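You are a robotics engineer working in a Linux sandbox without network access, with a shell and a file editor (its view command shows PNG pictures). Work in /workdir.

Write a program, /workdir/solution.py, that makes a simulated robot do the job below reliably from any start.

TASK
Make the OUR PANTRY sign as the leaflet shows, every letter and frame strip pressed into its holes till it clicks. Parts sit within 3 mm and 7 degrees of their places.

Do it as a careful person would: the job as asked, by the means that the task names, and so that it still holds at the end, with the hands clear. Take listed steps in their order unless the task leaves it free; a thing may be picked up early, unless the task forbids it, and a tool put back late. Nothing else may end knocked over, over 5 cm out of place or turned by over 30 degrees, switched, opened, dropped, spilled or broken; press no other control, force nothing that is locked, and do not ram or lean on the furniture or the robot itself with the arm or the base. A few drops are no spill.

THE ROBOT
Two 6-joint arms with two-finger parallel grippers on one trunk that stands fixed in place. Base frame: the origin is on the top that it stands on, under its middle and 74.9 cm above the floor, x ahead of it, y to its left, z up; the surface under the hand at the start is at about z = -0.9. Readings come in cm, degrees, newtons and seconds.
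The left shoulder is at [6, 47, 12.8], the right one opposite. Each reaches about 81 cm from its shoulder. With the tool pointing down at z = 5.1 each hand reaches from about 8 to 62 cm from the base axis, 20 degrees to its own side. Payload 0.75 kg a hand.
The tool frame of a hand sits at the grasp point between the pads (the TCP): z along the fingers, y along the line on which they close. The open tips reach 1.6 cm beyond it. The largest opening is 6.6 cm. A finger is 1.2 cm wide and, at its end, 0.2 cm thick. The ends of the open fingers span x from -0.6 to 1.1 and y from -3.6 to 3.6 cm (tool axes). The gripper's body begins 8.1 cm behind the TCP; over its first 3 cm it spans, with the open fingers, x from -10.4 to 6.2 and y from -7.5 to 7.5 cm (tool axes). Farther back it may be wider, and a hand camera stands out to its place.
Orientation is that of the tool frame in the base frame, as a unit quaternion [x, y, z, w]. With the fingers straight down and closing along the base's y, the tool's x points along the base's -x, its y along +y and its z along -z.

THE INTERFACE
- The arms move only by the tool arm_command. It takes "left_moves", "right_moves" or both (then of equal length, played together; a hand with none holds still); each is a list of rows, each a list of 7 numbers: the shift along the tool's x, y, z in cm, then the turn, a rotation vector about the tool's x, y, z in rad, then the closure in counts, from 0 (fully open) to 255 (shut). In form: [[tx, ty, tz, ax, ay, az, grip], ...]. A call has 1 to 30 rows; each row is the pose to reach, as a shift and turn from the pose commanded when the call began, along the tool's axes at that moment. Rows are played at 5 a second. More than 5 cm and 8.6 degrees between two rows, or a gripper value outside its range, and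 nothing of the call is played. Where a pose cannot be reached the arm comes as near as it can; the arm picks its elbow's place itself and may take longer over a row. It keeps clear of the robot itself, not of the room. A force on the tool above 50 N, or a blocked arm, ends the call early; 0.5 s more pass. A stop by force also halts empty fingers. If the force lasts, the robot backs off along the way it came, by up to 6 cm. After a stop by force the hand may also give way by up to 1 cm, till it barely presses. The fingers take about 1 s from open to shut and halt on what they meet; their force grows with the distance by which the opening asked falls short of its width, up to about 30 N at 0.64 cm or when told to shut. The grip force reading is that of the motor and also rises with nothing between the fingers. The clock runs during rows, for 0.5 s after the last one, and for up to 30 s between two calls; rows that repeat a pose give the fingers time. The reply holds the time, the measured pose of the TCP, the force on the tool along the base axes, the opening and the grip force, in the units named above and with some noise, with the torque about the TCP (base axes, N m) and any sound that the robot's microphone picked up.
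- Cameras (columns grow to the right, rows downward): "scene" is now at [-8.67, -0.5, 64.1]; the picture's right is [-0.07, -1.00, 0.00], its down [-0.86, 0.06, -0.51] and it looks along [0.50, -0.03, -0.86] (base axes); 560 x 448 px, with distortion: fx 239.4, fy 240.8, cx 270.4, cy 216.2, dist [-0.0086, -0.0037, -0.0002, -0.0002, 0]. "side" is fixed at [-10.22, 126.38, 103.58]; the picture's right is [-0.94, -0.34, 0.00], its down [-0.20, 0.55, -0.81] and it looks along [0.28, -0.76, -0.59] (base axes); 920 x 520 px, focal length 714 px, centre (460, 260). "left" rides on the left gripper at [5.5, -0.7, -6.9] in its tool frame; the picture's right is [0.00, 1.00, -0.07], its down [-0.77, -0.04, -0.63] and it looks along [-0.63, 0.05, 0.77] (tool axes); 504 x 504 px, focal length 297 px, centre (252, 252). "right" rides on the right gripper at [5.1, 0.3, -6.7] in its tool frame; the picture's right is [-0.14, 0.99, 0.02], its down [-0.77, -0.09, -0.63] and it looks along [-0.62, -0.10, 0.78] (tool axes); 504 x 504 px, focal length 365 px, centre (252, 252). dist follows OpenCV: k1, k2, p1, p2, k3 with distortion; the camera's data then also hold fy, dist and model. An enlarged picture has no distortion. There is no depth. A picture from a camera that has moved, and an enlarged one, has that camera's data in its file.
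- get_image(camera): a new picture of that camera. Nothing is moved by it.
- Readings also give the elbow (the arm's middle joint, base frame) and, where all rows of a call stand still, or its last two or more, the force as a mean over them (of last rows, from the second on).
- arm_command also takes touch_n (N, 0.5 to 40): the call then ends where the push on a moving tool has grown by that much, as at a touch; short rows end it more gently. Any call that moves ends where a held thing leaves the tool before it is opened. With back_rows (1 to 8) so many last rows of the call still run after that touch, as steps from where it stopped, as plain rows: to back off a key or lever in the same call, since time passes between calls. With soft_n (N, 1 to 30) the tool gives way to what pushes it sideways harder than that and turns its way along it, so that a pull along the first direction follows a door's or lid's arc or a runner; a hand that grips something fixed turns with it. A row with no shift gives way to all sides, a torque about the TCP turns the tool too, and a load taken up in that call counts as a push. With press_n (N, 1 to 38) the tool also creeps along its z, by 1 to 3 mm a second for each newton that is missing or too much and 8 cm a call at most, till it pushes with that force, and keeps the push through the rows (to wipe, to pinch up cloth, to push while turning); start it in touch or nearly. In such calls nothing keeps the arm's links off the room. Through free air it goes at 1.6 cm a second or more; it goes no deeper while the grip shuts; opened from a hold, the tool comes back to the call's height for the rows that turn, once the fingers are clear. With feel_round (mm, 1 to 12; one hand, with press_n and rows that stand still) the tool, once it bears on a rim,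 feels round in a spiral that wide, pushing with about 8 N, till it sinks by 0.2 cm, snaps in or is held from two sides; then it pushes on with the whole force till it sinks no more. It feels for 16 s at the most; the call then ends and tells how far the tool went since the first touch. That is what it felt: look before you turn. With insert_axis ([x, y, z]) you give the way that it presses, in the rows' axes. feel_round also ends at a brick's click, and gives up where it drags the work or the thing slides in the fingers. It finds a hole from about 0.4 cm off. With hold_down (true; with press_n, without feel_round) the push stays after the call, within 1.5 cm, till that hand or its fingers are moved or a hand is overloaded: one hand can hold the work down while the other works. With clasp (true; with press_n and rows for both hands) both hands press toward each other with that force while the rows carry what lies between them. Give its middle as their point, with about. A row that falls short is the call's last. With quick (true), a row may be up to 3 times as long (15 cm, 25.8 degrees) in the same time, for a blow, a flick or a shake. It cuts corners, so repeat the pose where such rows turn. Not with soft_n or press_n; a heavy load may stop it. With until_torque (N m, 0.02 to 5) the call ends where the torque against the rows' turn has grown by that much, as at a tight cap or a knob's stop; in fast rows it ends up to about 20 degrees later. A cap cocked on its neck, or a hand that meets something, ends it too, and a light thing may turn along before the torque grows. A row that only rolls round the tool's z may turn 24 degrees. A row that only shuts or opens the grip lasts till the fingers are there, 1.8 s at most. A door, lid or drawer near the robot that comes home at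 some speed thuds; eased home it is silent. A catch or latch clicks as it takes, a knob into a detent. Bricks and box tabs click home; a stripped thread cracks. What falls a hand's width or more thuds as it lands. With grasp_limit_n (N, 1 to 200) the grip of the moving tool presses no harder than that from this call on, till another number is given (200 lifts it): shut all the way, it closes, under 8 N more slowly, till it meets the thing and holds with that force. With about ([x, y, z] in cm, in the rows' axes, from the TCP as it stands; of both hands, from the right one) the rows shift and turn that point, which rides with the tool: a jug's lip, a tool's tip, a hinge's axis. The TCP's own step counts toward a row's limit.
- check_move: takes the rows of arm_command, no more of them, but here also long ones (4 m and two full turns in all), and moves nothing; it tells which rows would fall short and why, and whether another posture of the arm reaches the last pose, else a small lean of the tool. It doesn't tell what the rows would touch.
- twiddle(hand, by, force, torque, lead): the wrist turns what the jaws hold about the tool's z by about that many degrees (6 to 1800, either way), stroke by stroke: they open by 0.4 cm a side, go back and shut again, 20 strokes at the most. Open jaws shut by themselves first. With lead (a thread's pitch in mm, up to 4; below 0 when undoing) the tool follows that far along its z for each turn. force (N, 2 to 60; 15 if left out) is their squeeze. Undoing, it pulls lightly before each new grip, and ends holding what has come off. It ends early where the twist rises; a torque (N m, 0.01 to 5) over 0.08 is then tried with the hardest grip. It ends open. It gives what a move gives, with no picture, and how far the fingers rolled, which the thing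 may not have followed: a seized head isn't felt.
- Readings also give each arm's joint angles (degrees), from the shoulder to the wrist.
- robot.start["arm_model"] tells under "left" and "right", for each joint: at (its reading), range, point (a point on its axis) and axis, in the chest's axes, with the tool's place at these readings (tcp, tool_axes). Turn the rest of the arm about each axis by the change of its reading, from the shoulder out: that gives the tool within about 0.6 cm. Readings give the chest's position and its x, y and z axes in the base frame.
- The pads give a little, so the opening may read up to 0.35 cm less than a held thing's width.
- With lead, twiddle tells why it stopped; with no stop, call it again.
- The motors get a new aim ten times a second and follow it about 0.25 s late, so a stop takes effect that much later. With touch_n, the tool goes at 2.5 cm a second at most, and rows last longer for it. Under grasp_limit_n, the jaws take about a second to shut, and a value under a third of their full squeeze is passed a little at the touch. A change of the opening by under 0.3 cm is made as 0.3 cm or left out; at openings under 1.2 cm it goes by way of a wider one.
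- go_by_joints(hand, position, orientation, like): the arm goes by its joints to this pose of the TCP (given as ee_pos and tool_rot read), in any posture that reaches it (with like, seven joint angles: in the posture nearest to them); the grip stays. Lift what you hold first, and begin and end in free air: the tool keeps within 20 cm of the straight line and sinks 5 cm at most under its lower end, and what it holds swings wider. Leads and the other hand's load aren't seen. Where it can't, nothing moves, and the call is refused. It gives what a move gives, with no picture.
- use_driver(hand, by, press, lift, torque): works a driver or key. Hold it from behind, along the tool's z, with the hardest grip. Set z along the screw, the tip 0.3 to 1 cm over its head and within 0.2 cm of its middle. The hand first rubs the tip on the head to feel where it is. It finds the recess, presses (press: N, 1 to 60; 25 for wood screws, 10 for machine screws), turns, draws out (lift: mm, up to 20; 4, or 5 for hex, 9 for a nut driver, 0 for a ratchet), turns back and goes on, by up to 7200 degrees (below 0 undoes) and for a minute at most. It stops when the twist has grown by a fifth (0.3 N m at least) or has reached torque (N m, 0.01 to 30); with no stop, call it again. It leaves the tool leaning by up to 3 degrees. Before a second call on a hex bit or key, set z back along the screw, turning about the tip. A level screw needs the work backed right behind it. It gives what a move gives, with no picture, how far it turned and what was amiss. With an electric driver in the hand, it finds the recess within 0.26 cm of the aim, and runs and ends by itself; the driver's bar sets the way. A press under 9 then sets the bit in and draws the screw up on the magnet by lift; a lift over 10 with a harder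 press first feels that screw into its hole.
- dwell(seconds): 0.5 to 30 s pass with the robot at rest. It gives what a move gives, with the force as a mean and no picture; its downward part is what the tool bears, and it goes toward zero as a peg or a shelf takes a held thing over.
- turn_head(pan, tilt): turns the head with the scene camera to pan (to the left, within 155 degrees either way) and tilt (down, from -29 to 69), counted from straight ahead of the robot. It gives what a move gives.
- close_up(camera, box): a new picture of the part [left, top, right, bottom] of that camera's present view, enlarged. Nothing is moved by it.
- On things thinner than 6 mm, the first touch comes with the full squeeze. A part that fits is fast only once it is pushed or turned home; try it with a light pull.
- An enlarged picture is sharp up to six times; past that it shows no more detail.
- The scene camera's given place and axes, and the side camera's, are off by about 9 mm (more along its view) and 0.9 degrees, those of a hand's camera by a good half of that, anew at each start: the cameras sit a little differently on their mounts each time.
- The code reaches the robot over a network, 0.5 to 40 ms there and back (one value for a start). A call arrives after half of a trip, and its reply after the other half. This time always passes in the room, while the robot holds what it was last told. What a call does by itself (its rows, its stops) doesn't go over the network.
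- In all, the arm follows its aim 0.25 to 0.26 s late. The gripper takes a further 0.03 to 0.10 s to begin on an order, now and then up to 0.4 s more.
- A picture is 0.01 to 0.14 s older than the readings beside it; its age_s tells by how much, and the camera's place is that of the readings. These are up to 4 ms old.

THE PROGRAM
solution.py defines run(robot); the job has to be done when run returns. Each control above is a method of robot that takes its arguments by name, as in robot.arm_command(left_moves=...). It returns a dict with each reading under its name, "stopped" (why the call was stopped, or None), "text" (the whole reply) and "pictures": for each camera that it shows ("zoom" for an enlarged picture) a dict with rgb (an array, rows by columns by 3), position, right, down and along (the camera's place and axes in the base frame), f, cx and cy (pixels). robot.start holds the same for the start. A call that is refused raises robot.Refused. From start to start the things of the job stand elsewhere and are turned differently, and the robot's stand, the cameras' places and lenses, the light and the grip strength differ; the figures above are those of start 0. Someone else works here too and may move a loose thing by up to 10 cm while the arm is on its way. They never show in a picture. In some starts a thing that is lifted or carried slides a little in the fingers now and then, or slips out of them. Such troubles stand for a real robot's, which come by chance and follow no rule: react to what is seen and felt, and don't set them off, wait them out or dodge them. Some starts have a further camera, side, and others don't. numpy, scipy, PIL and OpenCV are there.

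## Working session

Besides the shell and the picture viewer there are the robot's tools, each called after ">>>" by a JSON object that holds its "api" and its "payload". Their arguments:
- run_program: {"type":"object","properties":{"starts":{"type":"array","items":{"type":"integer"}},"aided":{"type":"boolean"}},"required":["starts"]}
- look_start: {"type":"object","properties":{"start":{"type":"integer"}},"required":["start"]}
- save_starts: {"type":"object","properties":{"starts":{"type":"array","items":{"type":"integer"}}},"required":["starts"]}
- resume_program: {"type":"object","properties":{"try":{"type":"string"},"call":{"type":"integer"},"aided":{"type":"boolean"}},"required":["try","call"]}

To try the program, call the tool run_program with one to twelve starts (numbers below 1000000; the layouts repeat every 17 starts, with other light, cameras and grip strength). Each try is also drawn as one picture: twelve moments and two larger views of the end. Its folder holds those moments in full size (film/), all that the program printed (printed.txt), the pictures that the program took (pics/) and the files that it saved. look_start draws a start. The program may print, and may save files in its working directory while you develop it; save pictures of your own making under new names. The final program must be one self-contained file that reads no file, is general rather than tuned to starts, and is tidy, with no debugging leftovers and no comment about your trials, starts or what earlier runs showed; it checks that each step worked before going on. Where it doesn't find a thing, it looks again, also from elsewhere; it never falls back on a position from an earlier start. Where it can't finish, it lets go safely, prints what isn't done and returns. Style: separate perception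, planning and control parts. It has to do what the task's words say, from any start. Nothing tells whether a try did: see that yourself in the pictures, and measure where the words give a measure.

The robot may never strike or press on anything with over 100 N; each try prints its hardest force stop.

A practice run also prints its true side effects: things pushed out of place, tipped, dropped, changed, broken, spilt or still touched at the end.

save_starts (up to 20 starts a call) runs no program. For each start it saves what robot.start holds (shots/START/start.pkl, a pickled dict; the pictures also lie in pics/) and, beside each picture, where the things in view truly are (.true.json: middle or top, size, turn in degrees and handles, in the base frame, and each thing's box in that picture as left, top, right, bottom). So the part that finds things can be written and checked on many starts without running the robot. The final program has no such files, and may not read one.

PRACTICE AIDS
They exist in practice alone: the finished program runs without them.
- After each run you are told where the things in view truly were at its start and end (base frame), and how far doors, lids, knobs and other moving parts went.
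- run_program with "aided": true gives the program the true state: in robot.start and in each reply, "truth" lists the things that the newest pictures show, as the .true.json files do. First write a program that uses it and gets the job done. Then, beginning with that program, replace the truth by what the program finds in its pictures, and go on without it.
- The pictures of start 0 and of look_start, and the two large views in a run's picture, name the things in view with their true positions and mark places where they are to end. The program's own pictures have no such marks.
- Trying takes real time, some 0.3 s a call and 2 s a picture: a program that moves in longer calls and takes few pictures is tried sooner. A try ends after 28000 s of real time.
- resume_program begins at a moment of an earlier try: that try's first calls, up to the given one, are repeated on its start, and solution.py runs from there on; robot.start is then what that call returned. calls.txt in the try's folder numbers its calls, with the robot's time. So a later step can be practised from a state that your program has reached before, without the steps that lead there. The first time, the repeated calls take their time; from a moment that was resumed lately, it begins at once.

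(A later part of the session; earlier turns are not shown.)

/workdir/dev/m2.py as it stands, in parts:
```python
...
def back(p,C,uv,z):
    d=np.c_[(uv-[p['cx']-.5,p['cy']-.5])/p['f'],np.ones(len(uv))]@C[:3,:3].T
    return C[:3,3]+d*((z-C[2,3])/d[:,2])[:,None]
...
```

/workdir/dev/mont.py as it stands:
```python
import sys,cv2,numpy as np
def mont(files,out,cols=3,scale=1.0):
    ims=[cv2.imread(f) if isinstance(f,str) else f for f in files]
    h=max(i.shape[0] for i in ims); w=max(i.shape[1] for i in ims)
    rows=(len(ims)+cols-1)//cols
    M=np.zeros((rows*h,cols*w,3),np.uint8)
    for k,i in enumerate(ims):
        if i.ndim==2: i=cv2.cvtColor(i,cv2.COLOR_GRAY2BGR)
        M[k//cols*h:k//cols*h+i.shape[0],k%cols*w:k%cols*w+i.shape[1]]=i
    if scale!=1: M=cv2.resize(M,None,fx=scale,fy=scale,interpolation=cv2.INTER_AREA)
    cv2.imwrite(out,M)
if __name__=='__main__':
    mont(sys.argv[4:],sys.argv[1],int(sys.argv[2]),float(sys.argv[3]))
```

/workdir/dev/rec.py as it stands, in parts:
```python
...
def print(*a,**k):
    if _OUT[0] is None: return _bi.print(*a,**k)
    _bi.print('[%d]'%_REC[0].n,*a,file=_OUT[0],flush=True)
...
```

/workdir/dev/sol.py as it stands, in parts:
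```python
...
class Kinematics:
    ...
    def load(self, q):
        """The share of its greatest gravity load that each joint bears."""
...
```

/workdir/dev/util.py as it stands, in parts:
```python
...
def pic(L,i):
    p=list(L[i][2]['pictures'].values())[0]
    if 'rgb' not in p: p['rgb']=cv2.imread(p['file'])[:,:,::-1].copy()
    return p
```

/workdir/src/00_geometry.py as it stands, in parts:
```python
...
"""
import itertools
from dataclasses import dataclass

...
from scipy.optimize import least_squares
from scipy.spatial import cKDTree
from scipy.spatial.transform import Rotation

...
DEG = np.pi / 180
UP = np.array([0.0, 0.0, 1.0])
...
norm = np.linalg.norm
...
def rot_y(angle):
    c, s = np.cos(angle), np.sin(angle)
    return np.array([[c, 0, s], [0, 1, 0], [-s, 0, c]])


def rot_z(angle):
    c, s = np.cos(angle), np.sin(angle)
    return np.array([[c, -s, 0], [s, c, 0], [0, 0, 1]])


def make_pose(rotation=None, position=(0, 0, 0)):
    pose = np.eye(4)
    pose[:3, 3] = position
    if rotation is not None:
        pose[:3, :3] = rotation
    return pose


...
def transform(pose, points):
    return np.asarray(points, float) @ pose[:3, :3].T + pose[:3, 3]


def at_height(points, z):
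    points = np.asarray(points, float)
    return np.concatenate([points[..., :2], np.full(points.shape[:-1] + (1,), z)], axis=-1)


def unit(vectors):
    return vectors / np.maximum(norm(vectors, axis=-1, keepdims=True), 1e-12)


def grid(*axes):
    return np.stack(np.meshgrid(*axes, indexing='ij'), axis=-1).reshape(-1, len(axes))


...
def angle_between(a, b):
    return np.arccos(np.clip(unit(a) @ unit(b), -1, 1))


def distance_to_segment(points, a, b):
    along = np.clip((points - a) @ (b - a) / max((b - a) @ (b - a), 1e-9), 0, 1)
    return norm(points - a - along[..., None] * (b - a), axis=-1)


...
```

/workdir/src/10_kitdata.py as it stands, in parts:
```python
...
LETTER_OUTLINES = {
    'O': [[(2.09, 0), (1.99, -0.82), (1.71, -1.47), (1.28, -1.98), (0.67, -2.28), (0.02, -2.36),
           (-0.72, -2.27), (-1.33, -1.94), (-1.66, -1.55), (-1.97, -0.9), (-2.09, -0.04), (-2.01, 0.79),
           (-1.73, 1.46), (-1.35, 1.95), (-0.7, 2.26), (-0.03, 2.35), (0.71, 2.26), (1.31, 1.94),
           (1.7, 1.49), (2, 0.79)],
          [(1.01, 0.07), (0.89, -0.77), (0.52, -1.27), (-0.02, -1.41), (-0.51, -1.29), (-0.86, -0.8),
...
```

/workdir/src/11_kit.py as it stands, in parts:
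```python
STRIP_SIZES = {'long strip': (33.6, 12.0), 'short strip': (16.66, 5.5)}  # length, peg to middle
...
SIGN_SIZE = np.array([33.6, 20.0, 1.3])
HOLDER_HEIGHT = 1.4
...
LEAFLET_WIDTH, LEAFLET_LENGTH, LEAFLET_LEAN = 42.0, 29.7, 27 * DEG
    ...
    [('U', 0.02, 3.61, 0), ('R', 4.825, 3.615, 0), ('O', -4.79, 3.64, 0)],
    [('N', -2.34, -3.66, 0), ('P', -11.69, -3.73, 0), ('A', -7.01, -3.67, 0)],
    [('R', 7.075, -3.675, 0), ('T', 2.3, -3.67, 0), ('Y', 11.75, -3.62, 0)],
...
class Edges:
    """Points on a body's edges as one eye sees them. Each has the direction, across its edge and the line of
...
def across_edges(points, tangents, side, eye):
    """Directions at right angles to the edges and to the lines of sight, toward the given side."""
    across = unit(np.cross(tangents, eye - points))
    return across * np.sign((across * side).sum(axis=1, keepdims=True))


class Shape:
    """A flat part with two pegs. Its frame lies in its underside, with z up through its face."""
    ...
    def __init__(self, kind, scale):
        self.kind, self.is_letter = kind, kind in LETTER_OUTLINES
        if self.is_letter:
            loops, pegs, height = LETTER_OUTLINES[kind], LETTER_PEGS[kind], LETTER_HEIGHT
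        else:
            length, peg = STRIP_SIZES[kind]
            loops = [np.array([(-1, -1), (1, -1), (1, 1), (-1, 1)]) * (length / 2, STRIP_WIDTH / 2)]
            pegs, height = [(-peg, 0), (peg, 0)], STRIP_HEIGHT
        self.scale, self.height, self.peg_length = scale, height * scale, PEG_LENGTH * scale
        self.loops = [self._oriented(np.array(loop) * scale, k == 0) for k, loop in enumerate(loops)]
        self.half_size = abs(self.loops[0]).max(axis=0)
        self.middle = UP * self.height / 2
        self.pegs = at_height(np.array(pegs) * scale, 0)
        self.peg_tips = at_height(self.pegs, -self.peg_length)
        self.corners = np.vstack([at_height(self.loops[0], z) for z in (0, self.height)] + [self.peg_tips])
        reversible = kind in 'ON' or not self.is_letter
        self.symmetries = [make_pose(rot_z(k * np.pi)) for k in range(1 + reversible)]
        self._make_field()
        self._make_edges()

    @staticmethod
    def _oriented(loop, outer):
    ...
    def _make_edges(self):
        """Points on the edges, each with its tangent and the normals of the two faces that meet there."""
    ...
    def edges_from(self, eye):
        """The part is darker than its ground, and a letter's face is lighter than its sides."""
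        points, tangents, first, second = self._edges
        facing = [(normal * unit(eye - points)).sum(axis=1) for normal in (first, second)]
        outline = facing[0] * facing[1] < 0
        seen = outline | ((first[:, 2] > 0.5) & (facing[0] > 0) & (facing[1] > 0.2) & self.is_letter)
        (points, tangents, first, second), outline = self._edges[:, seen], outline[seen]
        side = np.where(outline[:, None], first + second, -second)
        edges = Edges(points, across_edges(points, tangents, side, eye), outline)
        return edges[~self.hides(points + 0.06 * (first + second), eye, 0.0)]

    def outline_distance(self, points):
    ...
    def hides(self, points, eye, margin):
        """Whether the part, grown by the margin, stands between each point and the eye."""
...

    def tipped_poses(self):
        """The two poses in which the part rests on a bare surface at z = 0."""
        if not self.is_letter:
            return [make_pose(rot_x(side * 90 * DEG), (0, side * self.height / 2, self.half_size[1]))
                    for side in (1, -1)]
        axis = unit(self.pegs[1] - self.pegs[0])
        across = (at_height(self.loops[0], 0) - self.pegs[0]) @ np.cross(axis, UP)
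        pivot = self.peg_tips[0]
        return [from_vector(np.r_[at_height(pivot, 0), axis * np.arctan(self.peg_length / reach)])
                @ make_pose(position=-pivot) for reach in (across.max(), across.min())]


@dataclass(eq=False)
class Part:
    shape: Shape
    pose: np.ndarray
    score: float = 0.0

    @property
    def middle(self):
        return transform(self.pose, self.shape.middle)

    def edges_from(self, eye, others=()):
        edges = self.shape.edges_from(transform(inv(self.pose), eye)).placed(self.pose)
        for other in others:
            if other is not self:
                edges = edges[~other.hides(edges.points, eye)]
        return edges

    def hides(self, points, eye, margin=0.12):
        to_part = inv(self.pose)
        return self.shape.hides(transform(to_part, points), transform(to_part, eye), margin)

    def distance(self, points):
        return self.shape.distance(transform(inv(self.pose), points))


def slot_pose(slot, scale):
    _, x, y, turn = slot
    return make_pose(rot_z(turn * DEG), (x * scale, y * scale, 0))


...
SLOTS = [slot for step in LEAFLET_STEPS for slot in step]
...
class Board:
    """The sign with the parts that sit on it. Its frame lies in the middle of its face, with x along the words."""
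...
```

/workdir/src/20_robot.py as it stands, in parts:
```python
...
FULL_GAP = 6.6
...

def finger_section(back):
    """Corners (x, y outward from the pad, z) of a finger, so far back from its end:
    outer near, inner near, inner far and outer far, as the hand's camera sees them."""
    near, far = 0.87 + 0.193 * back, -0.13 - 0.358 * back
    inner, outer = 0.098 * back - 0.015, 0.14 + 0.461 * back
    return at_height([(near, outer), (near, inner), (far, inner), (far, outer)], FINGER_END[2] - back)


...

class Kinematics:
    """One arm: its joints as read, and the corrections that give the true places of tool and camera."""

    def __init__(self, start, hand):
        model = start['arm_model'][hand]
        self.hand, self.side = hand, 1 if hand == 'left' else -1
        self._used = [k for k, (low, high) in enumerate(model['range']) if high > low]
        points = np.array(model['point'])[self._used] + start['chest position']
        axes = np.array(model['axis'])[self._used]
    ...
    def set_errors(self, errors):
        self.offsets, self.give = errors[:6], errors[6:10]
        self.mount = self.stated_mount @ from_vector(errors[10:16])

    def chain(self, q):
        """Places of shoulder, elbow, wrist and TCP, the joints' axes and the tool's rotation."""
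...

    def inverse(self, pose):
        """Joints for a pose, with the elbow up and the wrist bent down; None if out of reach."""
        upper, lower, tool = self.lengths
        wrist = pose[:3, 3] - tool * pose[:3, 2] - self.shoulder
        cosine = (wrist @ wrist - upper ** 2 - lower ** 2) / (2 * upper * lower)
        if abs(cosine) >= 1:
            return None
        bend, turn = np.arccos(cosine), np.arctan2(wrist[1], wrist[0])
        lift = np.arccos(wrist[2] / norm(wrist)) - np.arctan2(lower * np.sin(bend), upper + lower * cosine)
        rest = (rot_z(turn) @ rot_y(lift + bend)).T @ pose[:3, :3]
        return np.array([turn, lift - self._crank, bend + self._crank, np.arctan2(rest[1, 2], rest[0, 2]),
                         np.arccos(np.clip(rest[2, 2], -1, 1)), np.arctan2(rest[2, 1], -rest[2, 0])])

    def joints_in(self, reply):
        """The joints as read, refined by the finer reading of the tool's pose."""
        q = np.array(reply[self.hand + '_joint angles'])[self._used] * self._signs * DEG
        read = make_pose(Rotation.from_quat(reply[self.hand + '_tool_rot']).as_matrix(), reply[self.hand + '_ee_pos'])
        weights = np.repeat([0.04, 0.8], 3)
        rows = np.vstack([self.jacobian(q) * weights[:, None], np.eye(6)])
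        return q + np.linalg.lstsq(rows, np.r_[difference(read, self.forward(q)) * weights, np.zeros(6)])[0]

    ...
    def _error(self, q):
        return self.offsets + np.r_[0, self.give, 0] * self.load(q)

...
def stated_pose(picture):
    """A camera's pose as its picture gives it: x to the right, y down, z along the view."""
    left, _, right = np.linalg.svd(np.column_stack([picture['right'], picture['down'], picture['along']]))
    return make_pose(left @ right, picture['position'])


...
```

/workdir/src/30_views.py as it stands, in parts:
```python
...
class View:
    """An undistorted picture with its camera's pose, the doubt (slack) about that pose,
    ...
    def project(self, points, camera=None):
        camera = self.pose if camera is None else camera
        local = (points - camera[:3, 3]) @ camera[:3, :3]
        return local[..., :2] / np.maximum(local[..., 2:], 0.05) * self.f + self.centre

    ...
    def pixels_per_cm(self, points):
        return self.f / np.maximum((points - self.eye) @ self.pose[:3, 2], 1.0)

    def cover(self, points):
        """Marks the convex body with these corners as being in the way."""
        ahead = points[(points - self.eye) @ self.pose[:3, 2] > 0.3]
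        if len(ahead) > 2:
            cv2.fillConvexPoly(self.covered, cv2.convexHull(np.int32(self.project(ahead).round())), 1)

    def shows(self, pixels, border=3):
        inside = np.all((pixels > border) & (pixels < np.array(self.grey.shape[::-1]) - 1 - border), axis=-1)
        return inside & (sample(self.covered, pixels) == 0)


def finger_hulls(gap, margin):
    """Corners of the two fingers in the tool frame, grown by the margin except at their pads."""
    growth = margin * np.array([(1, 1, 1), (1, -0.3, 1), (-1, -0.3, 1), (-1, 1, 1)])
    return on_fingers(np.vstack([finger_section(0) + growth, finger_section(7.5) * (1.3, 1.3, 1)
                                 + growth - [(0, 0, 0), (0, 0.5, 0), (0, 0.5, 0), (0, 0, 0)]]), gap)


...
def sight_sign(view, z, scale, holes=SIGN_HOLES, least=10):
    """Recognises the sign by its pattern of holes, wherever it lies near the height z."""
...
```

View /workdir/dev/a.png

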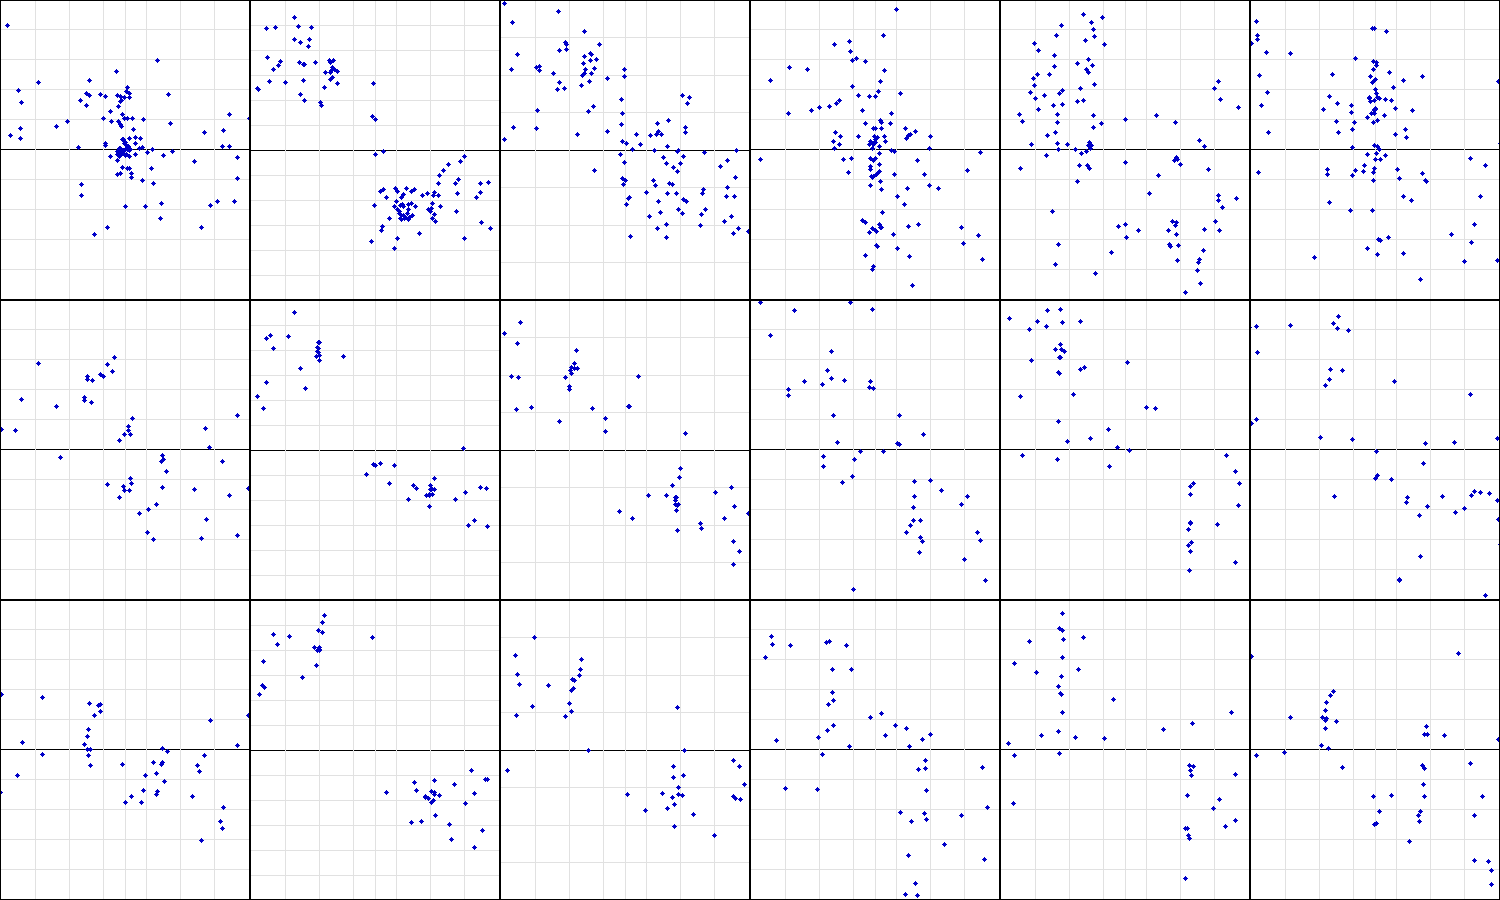

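```bash
cd /workdir && ls shots/3 shots/3/* | head -20; python3 - <<'E'
import json,glob
for s in range(20):
    seen={}
    for f in glob.glob(f'/workdir/shots/{s}/**/*.true.json',recursive=True):
        d=json.load(open(f)); d=d if isinstance(d,list) else d.get('things',d)
        for t in d:
            if any(w in t['name'] for w in('letter','strip','frame board')): continue
            c=t.get('centre') or t.get('middle') or t.get('top')
            seen[t['name'][-7:]]=(round(c[0]),round(c[1]),t.get('yaw'))
    print(s,seen)
E
python3 - <<'E'
import sys; sys.path.insert(0,'/workdir/dev')
from mont import mont
import cv2,glob
mont([cv2.imread(glob.glob(f'/workdir/shots/{s}/**/*scene.png',recursive=True)[0])[40:400] for s in range(17)],'/workdir/dev/a.jpg',4,.72)
E
```

```text
shots/3/start.pkl

shots/3:
pics
start.pkl

shots/3/pics:
000_left.json
000_left.png
000_left.true.json
000_right.json
000_right.png
000_right.true.json
000_scene.json
000_scene.png
000_scene.true.json
000_side.json
000_side.png
000_side.true.json
0 {'n board': (36, -3, 178.0)}
1 {'n board': (32, -2, 2.0), 'leaflet': (62, -1, -87.0)}
2 {'n board': (35, -7, -82.0), 'leaflet': (60, 5, -82.0)}
3 {'n board': (31, -1, 173.0), 'leaflet': (59, -6, -99.0)}
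4 {'n board': (28, -5, -94.0)}
5 {'n board': (30, 0, 90.0), 'leaflet': (62, 1, -92.0)}
6 {'n board': (37, -3, -84.0), 'leaflet': (60, 1, -91.0)}
7 {'n board': (31, -16, -177.0), 'leaflet': (61, -6, -91.0)}
8 {'n board': (27, 1, -85.0), 'leaflet': (60, 9, -83.0)}
9 {'n board': (28, -2, 172.0), 'leaflet': (63, 2, -91.0)}
10 {'n board': (31, -12, 173.0)}
11 {'n board': (29, -7, -30.0), 'leaflet': (60, -6, -86.0)}
12 {'n board': (34, -9, 173.0)}
13 {'n board': (26, 3, -95.0), 'leaflet': (54, 4, -103.0)}
14 {'n board': (22, 0, 94.0), 'leaflet': (49, 6, -96.0)}
15 {'n board': (33, 8, -5.0)}
16 {'n board': (36, -8, 2.0), 'leaflet': (65, -2, -88.0)}
17 {'n board': (36, -3, 178.0), 'leaflet': (66, -1, -93.0)}
18 {'n board': (32, -2, 2.0), 'leaflet': (62, -1, -87.0)}
19 {'n board': (35, -7, -82.0)}
```

View /workdir/dev/a.jpg

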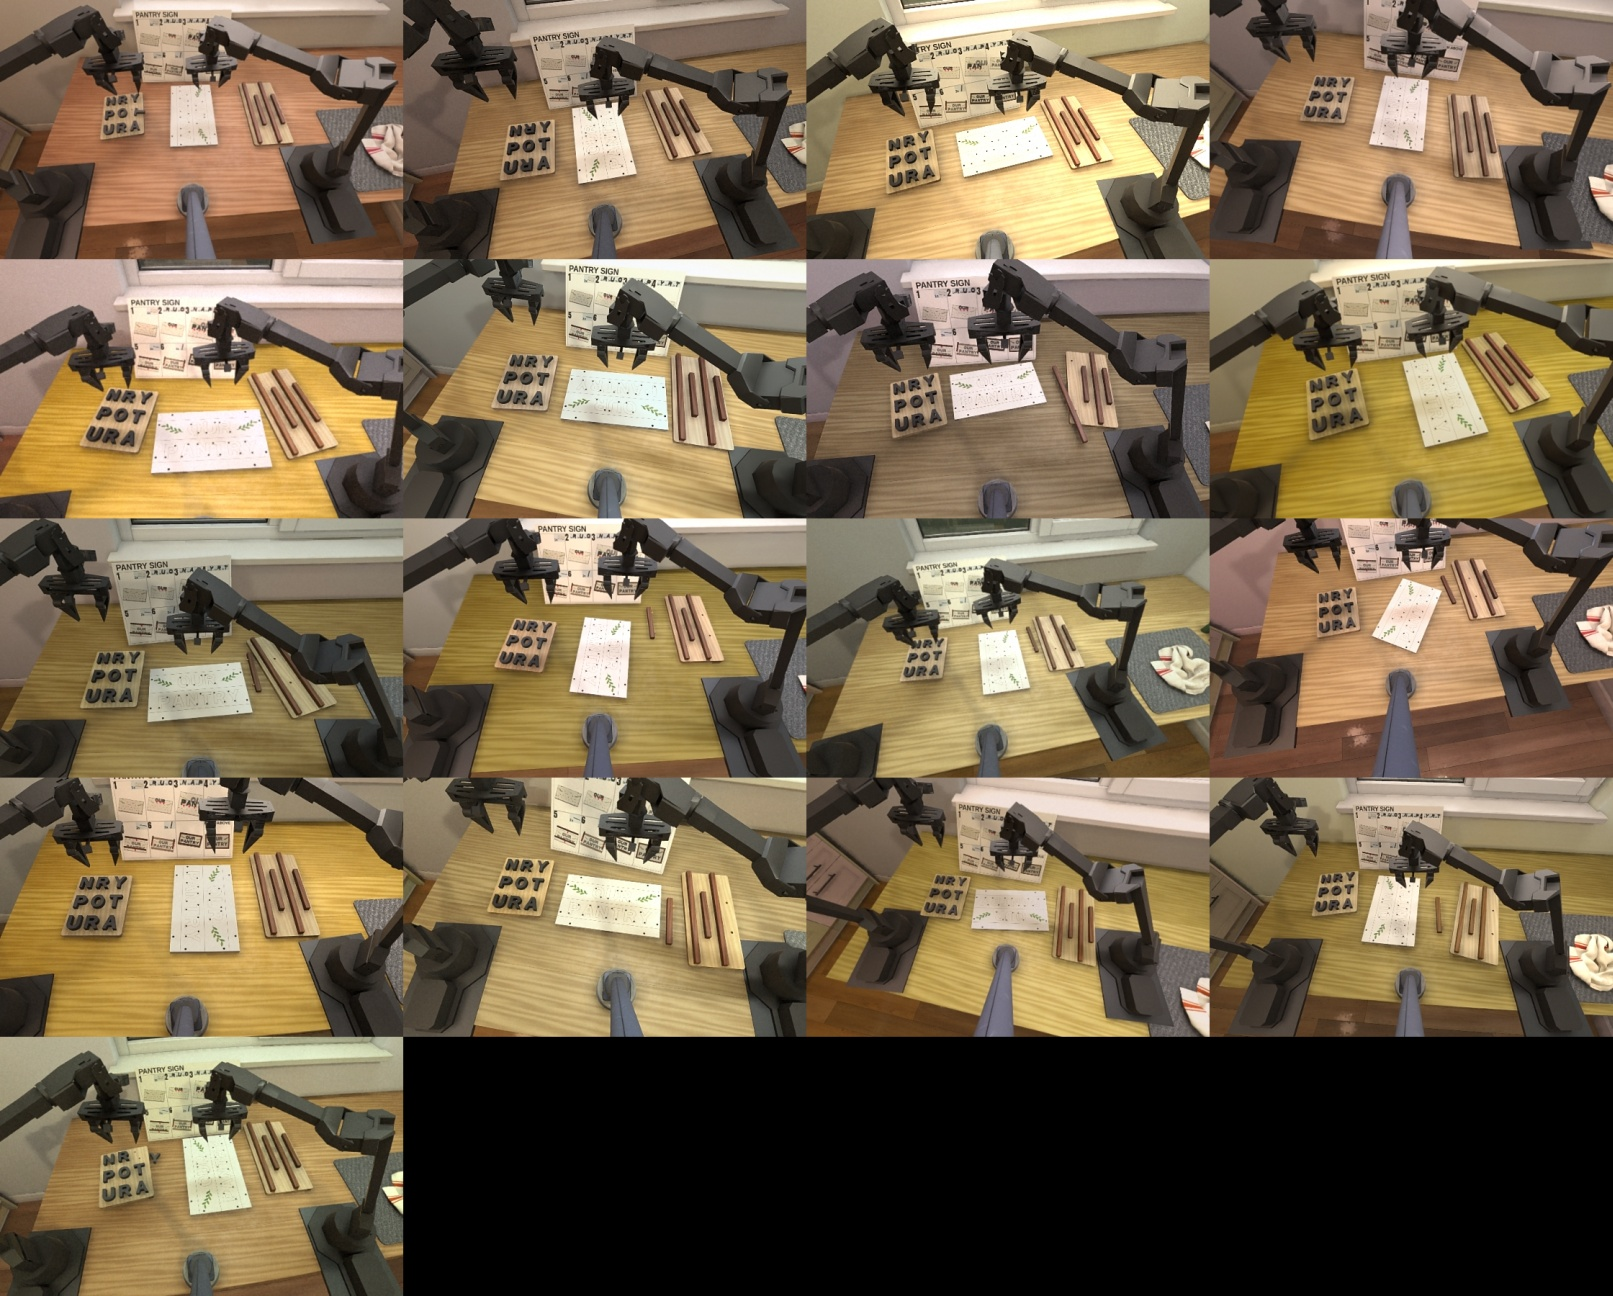

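```bash
cd /workdir && python3 - <<'E'
s=open('src/00_geometry.py').read()
s=s.replace("from scipy.spatial import cKDTree\n","from scipy.spatial import ConvexHull, cKDTree\n")
s=s.replace('''def distance_to_segment''','''def turn_onto(a, b):
    """The least rotation that takes one direction onto another."""
    return Rotation.align_vectors([b], [a])[0].as_matrix()


def distance_to_segment''')
open('src/00_geometry.py','w').write(s)

s=open('src/10_kitdata.py').read()
s+='''# Where parallel fingers hold each letter: middle (x, y), closing direction in degrees, width, and a cost.
LETTER_GRIPS = {
    'O': [(0, 0, 0, 4.18, 0), (0, 0, 90, 4.71, 0.2)],
    'U': [(0, 0.3, 0, 4.08, 0), (-1.44, 0.7, 0, 1.19, 1), (1.44, 0.7, 0, 1.19, 1)],
    'R': [(-0.12, 0.75, 0, 3.85, 0), (-1.45, 0, 90, 4.38, 0.5)],
    'P': [(0, 0.75, 0, 3.86, 0), (-1.3, 0, 90, 4.52, 0.5)],
    'A': [(-0.2, -1.68, 17.6, 3.89, 0), (0.2, -1.68, -17.6, 3.89, 0)],
    'N': [(0, 0.2, 0, 3.86, 0), (-1.35, 0, 90, 4.42, 0.5), (1.35, 0, 90, 4.42, 0.5)],
    'T': [(0, 0, 90, 4.63, 0), (0, -0.3, 0, 1.18, 0.2)],
    'Y': [(0, -1.45, 0, 1.1, 0)],
}
'''
open('src/10_kitdata.py','w').write(s)

s=open('src/11_kit.py').read()
s=s.replace("[('N', -2.34, -3.66, 0), ('P', -11.69, -3.73, 0), ('A', -7.01, -3.67, 0)]","[('A', -7.01, -3.67, 0), ('N', -2.34, -3.66, 0), ('P', -11.69, -3.73, 0)]")
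a=s.index('    def tipped_poses'); b=s.index('@dataclass(eq=False)')
s=s[:a]+'''    def _make_rests(self):
        """The poses in which the part rests on a bare surface at z = 0, with the tilt that would topple each."""
        rows, columns = np.nonzero(self._field < 0)
        weight = self.middle + at_height(self._field_origin + self.FIELD_STEP * np.r_[columns.mean(), rows.mean()], 0)
        self.rests = []
        for *normal, offset in ConvexHull(self.corners).equations:
            turn = turn_onto(normal, -UP)
            pose = make_pose(turn, -at_height(turn @ weight, offset))
            corners = transform(pose, self.corners)
            footing = cv2.convexHull(np.float32(corners[corners[:, 2] < 0.04, :2]))
            margin = np.arctan2(cv2.pointPolygonTest(footing, (0, 0), True), transform(pose, weight)[2])
            if margin > 4 * DEG and all(angle_between(pose[2, :3], rest[2, :3]) > 20 * DEG for rest, _ in self.rests):
                self.rests.append((pose, margin))
        self.rests = [(pose, margin) for pose, margin in self.rests if transform(pose, weight)[2] < 4]


'''+s[b:]
s=s.replace("        self._make_edges()\n","        self._make_edges()\n        self._make_rests()\n")
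s=s.replace('''        return edges[~self.hides(points + 0.06 * (first + second), eye, 0.0)]
''','''        cramped = outline & self.hides(points + 0.3 * edges.lighter, eye, 0.0)
        return edges[~cramped & ~self.hides(points + 0.06 * (first + second), eye, 0.0)]
''')
s=s.replace('''class Part:
    shape: Shape
    pose: np.ndarray
    score: float = 0.0
''','''class Part:
    """A body at a pose, with how well the pictures bear it out and the picture in which it was found."""
    shape: object
    pose: np.ndarray
    score: float = 0.0
    view: object = None
''')
s+='''class Leaflet:
    """The leaflet on its stand. Its frame lies in the middle of its foot, with x toward its back."""

    middle, half_size = np.zeros(3), np.array([12, LEAFLET_WIDTH / 2])
    SLOPE = rot_y(LEAFLET_LEAN)

    def edges_from(self, eye):
        """Its foot and the lower part of its sides; the paper is paler than the table."""
        _, across, up = self.SLOPE.T
        edges = [(across * y, across, up) for y in np.linspace(-1, 1, 50) * (LEAFLET_WIDTH / 2 - 0.5)]
        edges += [(across * side * LEAFLET_WIDTH / 2 + up * rise, up, -side * across)
                  for side in (-1, 1) for rise in np.linspace(0.5, 6, 20)]
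        points, tangents, inward = np.swapaxes(edges, 0, 1)
        return Edges(points, across_edges(points, tangents, inward, eye), np.ones(len(points), bool))

    def distance(self, points):
        behind, across, up = np.moveaxis(points @ self.SLOPE, -1, 0)
        outside = np.array([-behind, abs(across) - LEAFLET_WIDTH / 2, up - LEAFLET_LENGTH])
        return norm(np.maximum(outside, 0), axis=0) + np.minimum(outside.max(axis=0), 0)


class Bench:
    """What is known of the things on the table."""

    def __init__(self, sign_pose, scale):
        self.scale, self.table = scale, sign_pose[2, 3] - SIGN_SIZE[2] * scale
        self.holder_top = self.table + HOLDER_HEIGHT * scale
        self.shapes = {kind: Shape(kind, scale) for kind in [*LETTER_OUTLINES, *STRIP_SIZES]}
        self.sign, self.leaflet = Part(Board(scale), sign_pose), None
        self.loose, self.bare_spots = [], []

    @property
    def seated(self):
        return [Part(part.shape, self.sign.pose @ part.pose) for part in self.sign.shape.seated.values()]

    @property
    def open_slots(self):
        return [slot for slot in SLOTS if slot not in self.sign.shape.seated]

    def goals(self, slot):
        return [self.sign.pose @ slot_pose(slot, self.scale) @ turn for turn in self.shapes[slot[0]].symmetries]

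    def seat(self, slot):
        self.sign.shape.seated[slot] = Part(self.shapes[slot[0]], slot_pose(slot, self.scale))


'''
open('src/11_kit.py','w').write(s)

s=open('src/20_robot.py').read()
s=s.replace('''class Kinematics:''','''def hand_balls(tool, gap=FULL_GAP):
    """Balls (x, y, z, radius) round the rail, the stub, the camera, the wrist and the roots of the fingers."""
    balls = [(x, y, -9.6, 1.9) for x in (-1.7, 1.7) for y in (-5.9, -3, 0, 3, 5.9)]
    balls += [(-6, 0, -9.6, 1.0), (-9, 0, -9.3, 1.6), (8, 0, -10, 3.3), (4.5, 0, -12.5, 2.2)]
    balls += [(0, 0, -13, 3.8), (0, 0, -17, 3.8), (0, 0, -21.6, 4.2)]
    balls += [(x, side * (gap / 2 + y), z, radius) for side in (-1, 1)
              for x, y, z, radius in ((-0.3, 1.9, -6, 2.3), (0, 1.1, -2.7, 1.6))]
    balls = np.array(balls)
    return np.column_stack([transform(tool, balls[:, :3]), balls[:, 3]])


def ball_gap(balls, others):
    """The least gap between two sets of balls."""
    centres = norm(balls[..., :, None, :3] - others[..., None, :, :3], axis=-1)
    return (centres - balls[..., :, None, 3] - others[..., None, :, 3]).min(axis=(-1, -2))


class Kinematics:''')
s=s.replace('''    def inverse(self, pose):''','''    def balls(self, q, gap=FULL_GAP):
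        """Balls round the hand and the forearm."""
        (_, elbow, wrist, point), _, rotation = self.chain(q + self._error(q))
        forearm = np.column_stack([np.linspace(wrist, elbow, 8)[1:], np.full(7, 4.8)])
        return np.vstack([hand_balls(make_pose(rotation, point), gap), forearm])

    def inverse(self, pose):''')
s=s.replace('''

def finger_section''','''# The head's post with its foot, and the arms' stands: both ends and the radius of each.
TRUNK = [((3.5, 0, 0), (3.5, 0, 3), 5.0), ((3.5, 0, 3), (-8, 0, 55), 3.5),
         ((6, 47, 0), (6, 47, 12), 10.0), ((6, -47, 0), (6, -47, 12), 10.0)]


def finger_section''',1).replace("in the tool frame# The head","in the tool frame\n# The head")
open('src/20_robot.py','w').write(s)

s=open('src/30_views.py').read()
s=s.replace('''    def shows(self''','''    def cover_balls(self, balls):
        surface = unit(grid(*[(-1.0, 0.0, 1.0)] * 3))
        for ball in balls:
            self.cover(ball[:3] + surface * (1.1 * ball[3] + 0.3))

    def by_paleness(self):
        """The same view, in which what is white or grey counts as light and what is wood-coloured as dark."""
        view = copy.copy(self)
        red, _, blue = cv2.split(cv2.GaussianBlur(self.rgb, (0, 0), 1.0))
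        view.grey = 200 * (blue + 5) / (red + 10)
        return view

    def shows(self''')
open('src/30_views.py','w').write(s)
s=open('src/00_geometry.py').read().replace("import itertools\n","import copy\nimport itertools\n"); open('src/00_geometry.py','w').write(s)
E
sed -n 5,16p src/20_robot.py; dev/build.sh; cat > dev/t7.py <<'E'
import sys; sys.path.insert(0,'dev')
from t4 import *
for k in [*LETTER_OUTLINES,*STRIP_SIZES]: print(k,[(round(np.arccos(p[2,2].clip(-1,1))/DEG),round(m/DEG)) for p,m in Shape(k,1).rests])
L=load(7); k=Kinematics(L[0][2],'left'); k.set_errors(np.r_[np.array([.37,-.32,.29,-.33,2.22,.33,.1,-.32,.21,-.1])*DEG,np.zeros(6)])
sign=make_pose(rot_z(-84.37*DEG),(26.57,.93,.64)); sc=33.3/33.6; C=sight_sign(View(pic(L,6),stated_pose(pic(L,6))),.7,1.).camera.copy(); C[:3,3]*=sc; cam=sign@C
ims=[]
def circ(v,B):
    im=np.uint8((v.rgb[:,:,::-1]/255)**.6*255).copy()
    for b in B: cv2.circle(im,tuple(np.int32(v.project(b[:3]))),int(b[3]*v.pixels_per_cm(b[:3])),(0,255,0),1)
    return cv2.resize(im,(560,im.shape[0]*560//im.shape[1]))
T=np.vstack([np.c_[np.linspace(a,b,6),[r]*6] for a,b,r in TRUNK])
for i in range(64,75):
    if L[i][0]=='arm_command': q=k.joints_in(L[i][2])
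    else:
        p=pic(L,i); v=View(p,cam if p['camera']=='scene' else stated_pose(p)); ims.append(circ(v,k.balls(q)))
p=L[0][2]['pictures']['side']; ims=ims[:4]+[circ(View(p,stated_pose(p)),T),circ(View(pic(L,5),cam),T[:10])]
mont(ims,'dev/a.jpg',3,.9)
E
python3 dev/t7.py
```

```text
HANDS = ('left', 'right')
FULL_GAP = 6.6
FINGER_END = np.array([0.37, 0.0, 1.6])  # middle of the shut fingers' end, in the tool frame
# The head's post with its foot, and the arms' stands: both ends and the radius of each.
TRUNK = [((3.5, 0, 0), (3.5, 0, 3), 5.0), ((3.5, 0, 3), (-8, 0, 55), 3.5),
         ((6, 47, 0), (6, 47, 12), 10.0), ((6, -47, 0), (6, -47, 12), 10.0)]


def finger_section(back):
    """Corners (x, y outward from the pad, z) of a finger, so far back from its end:
    outer near, inner near, inner far and outer far, as the hand's camera sees them."""
    near, far = 0.87 + 0.193 * back, -0.13 - 0.358 * back
O [(20, 20), (20, 20), (90, 7), (90, 6), (90, 6), (90, 8), (90, 8), (90, 6), (90, 7), (90, 8), (180, 71)]
U [(20, 16), (14, 18), (90, 19), (90, 19), (90, 16), (90, 7), (180, 71), (90, 7)]
R [(64, 4), (16, 16), (19, 18), (90, 22), (90, 19), (90, 17), (180, 68), (90, 13), (90, 7)]
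P [(16, 31), (28, 13), (90, 24), (90, 20), (90, 6), (90, 6), (180, 66), (90, 22)]
A [(62, 4), (39, 6), (13, 34), (90, 18), (90, 28), (90, 28), (90, 13), (180, 62)]
N [(65, 5), (15, 16), (65, 5), (15, 15), (90, 18), (90, 20), (90, 20), (180, 70), (90, 18)]
T [(63, 4), (42, 6), (13, 38), (90, 24), (90, 22), (180, 66), (90, 11), (90, 24)]
Y [(62, 7), (58, 5), (14, 34), (90, 21), (90, 27), (90, 10), (180, 63), (90, 27)]
long strip [(90, 48), (180, 42), (90, 48)]
short strip [(90, 48), (180, 42), (90, 48)]
```

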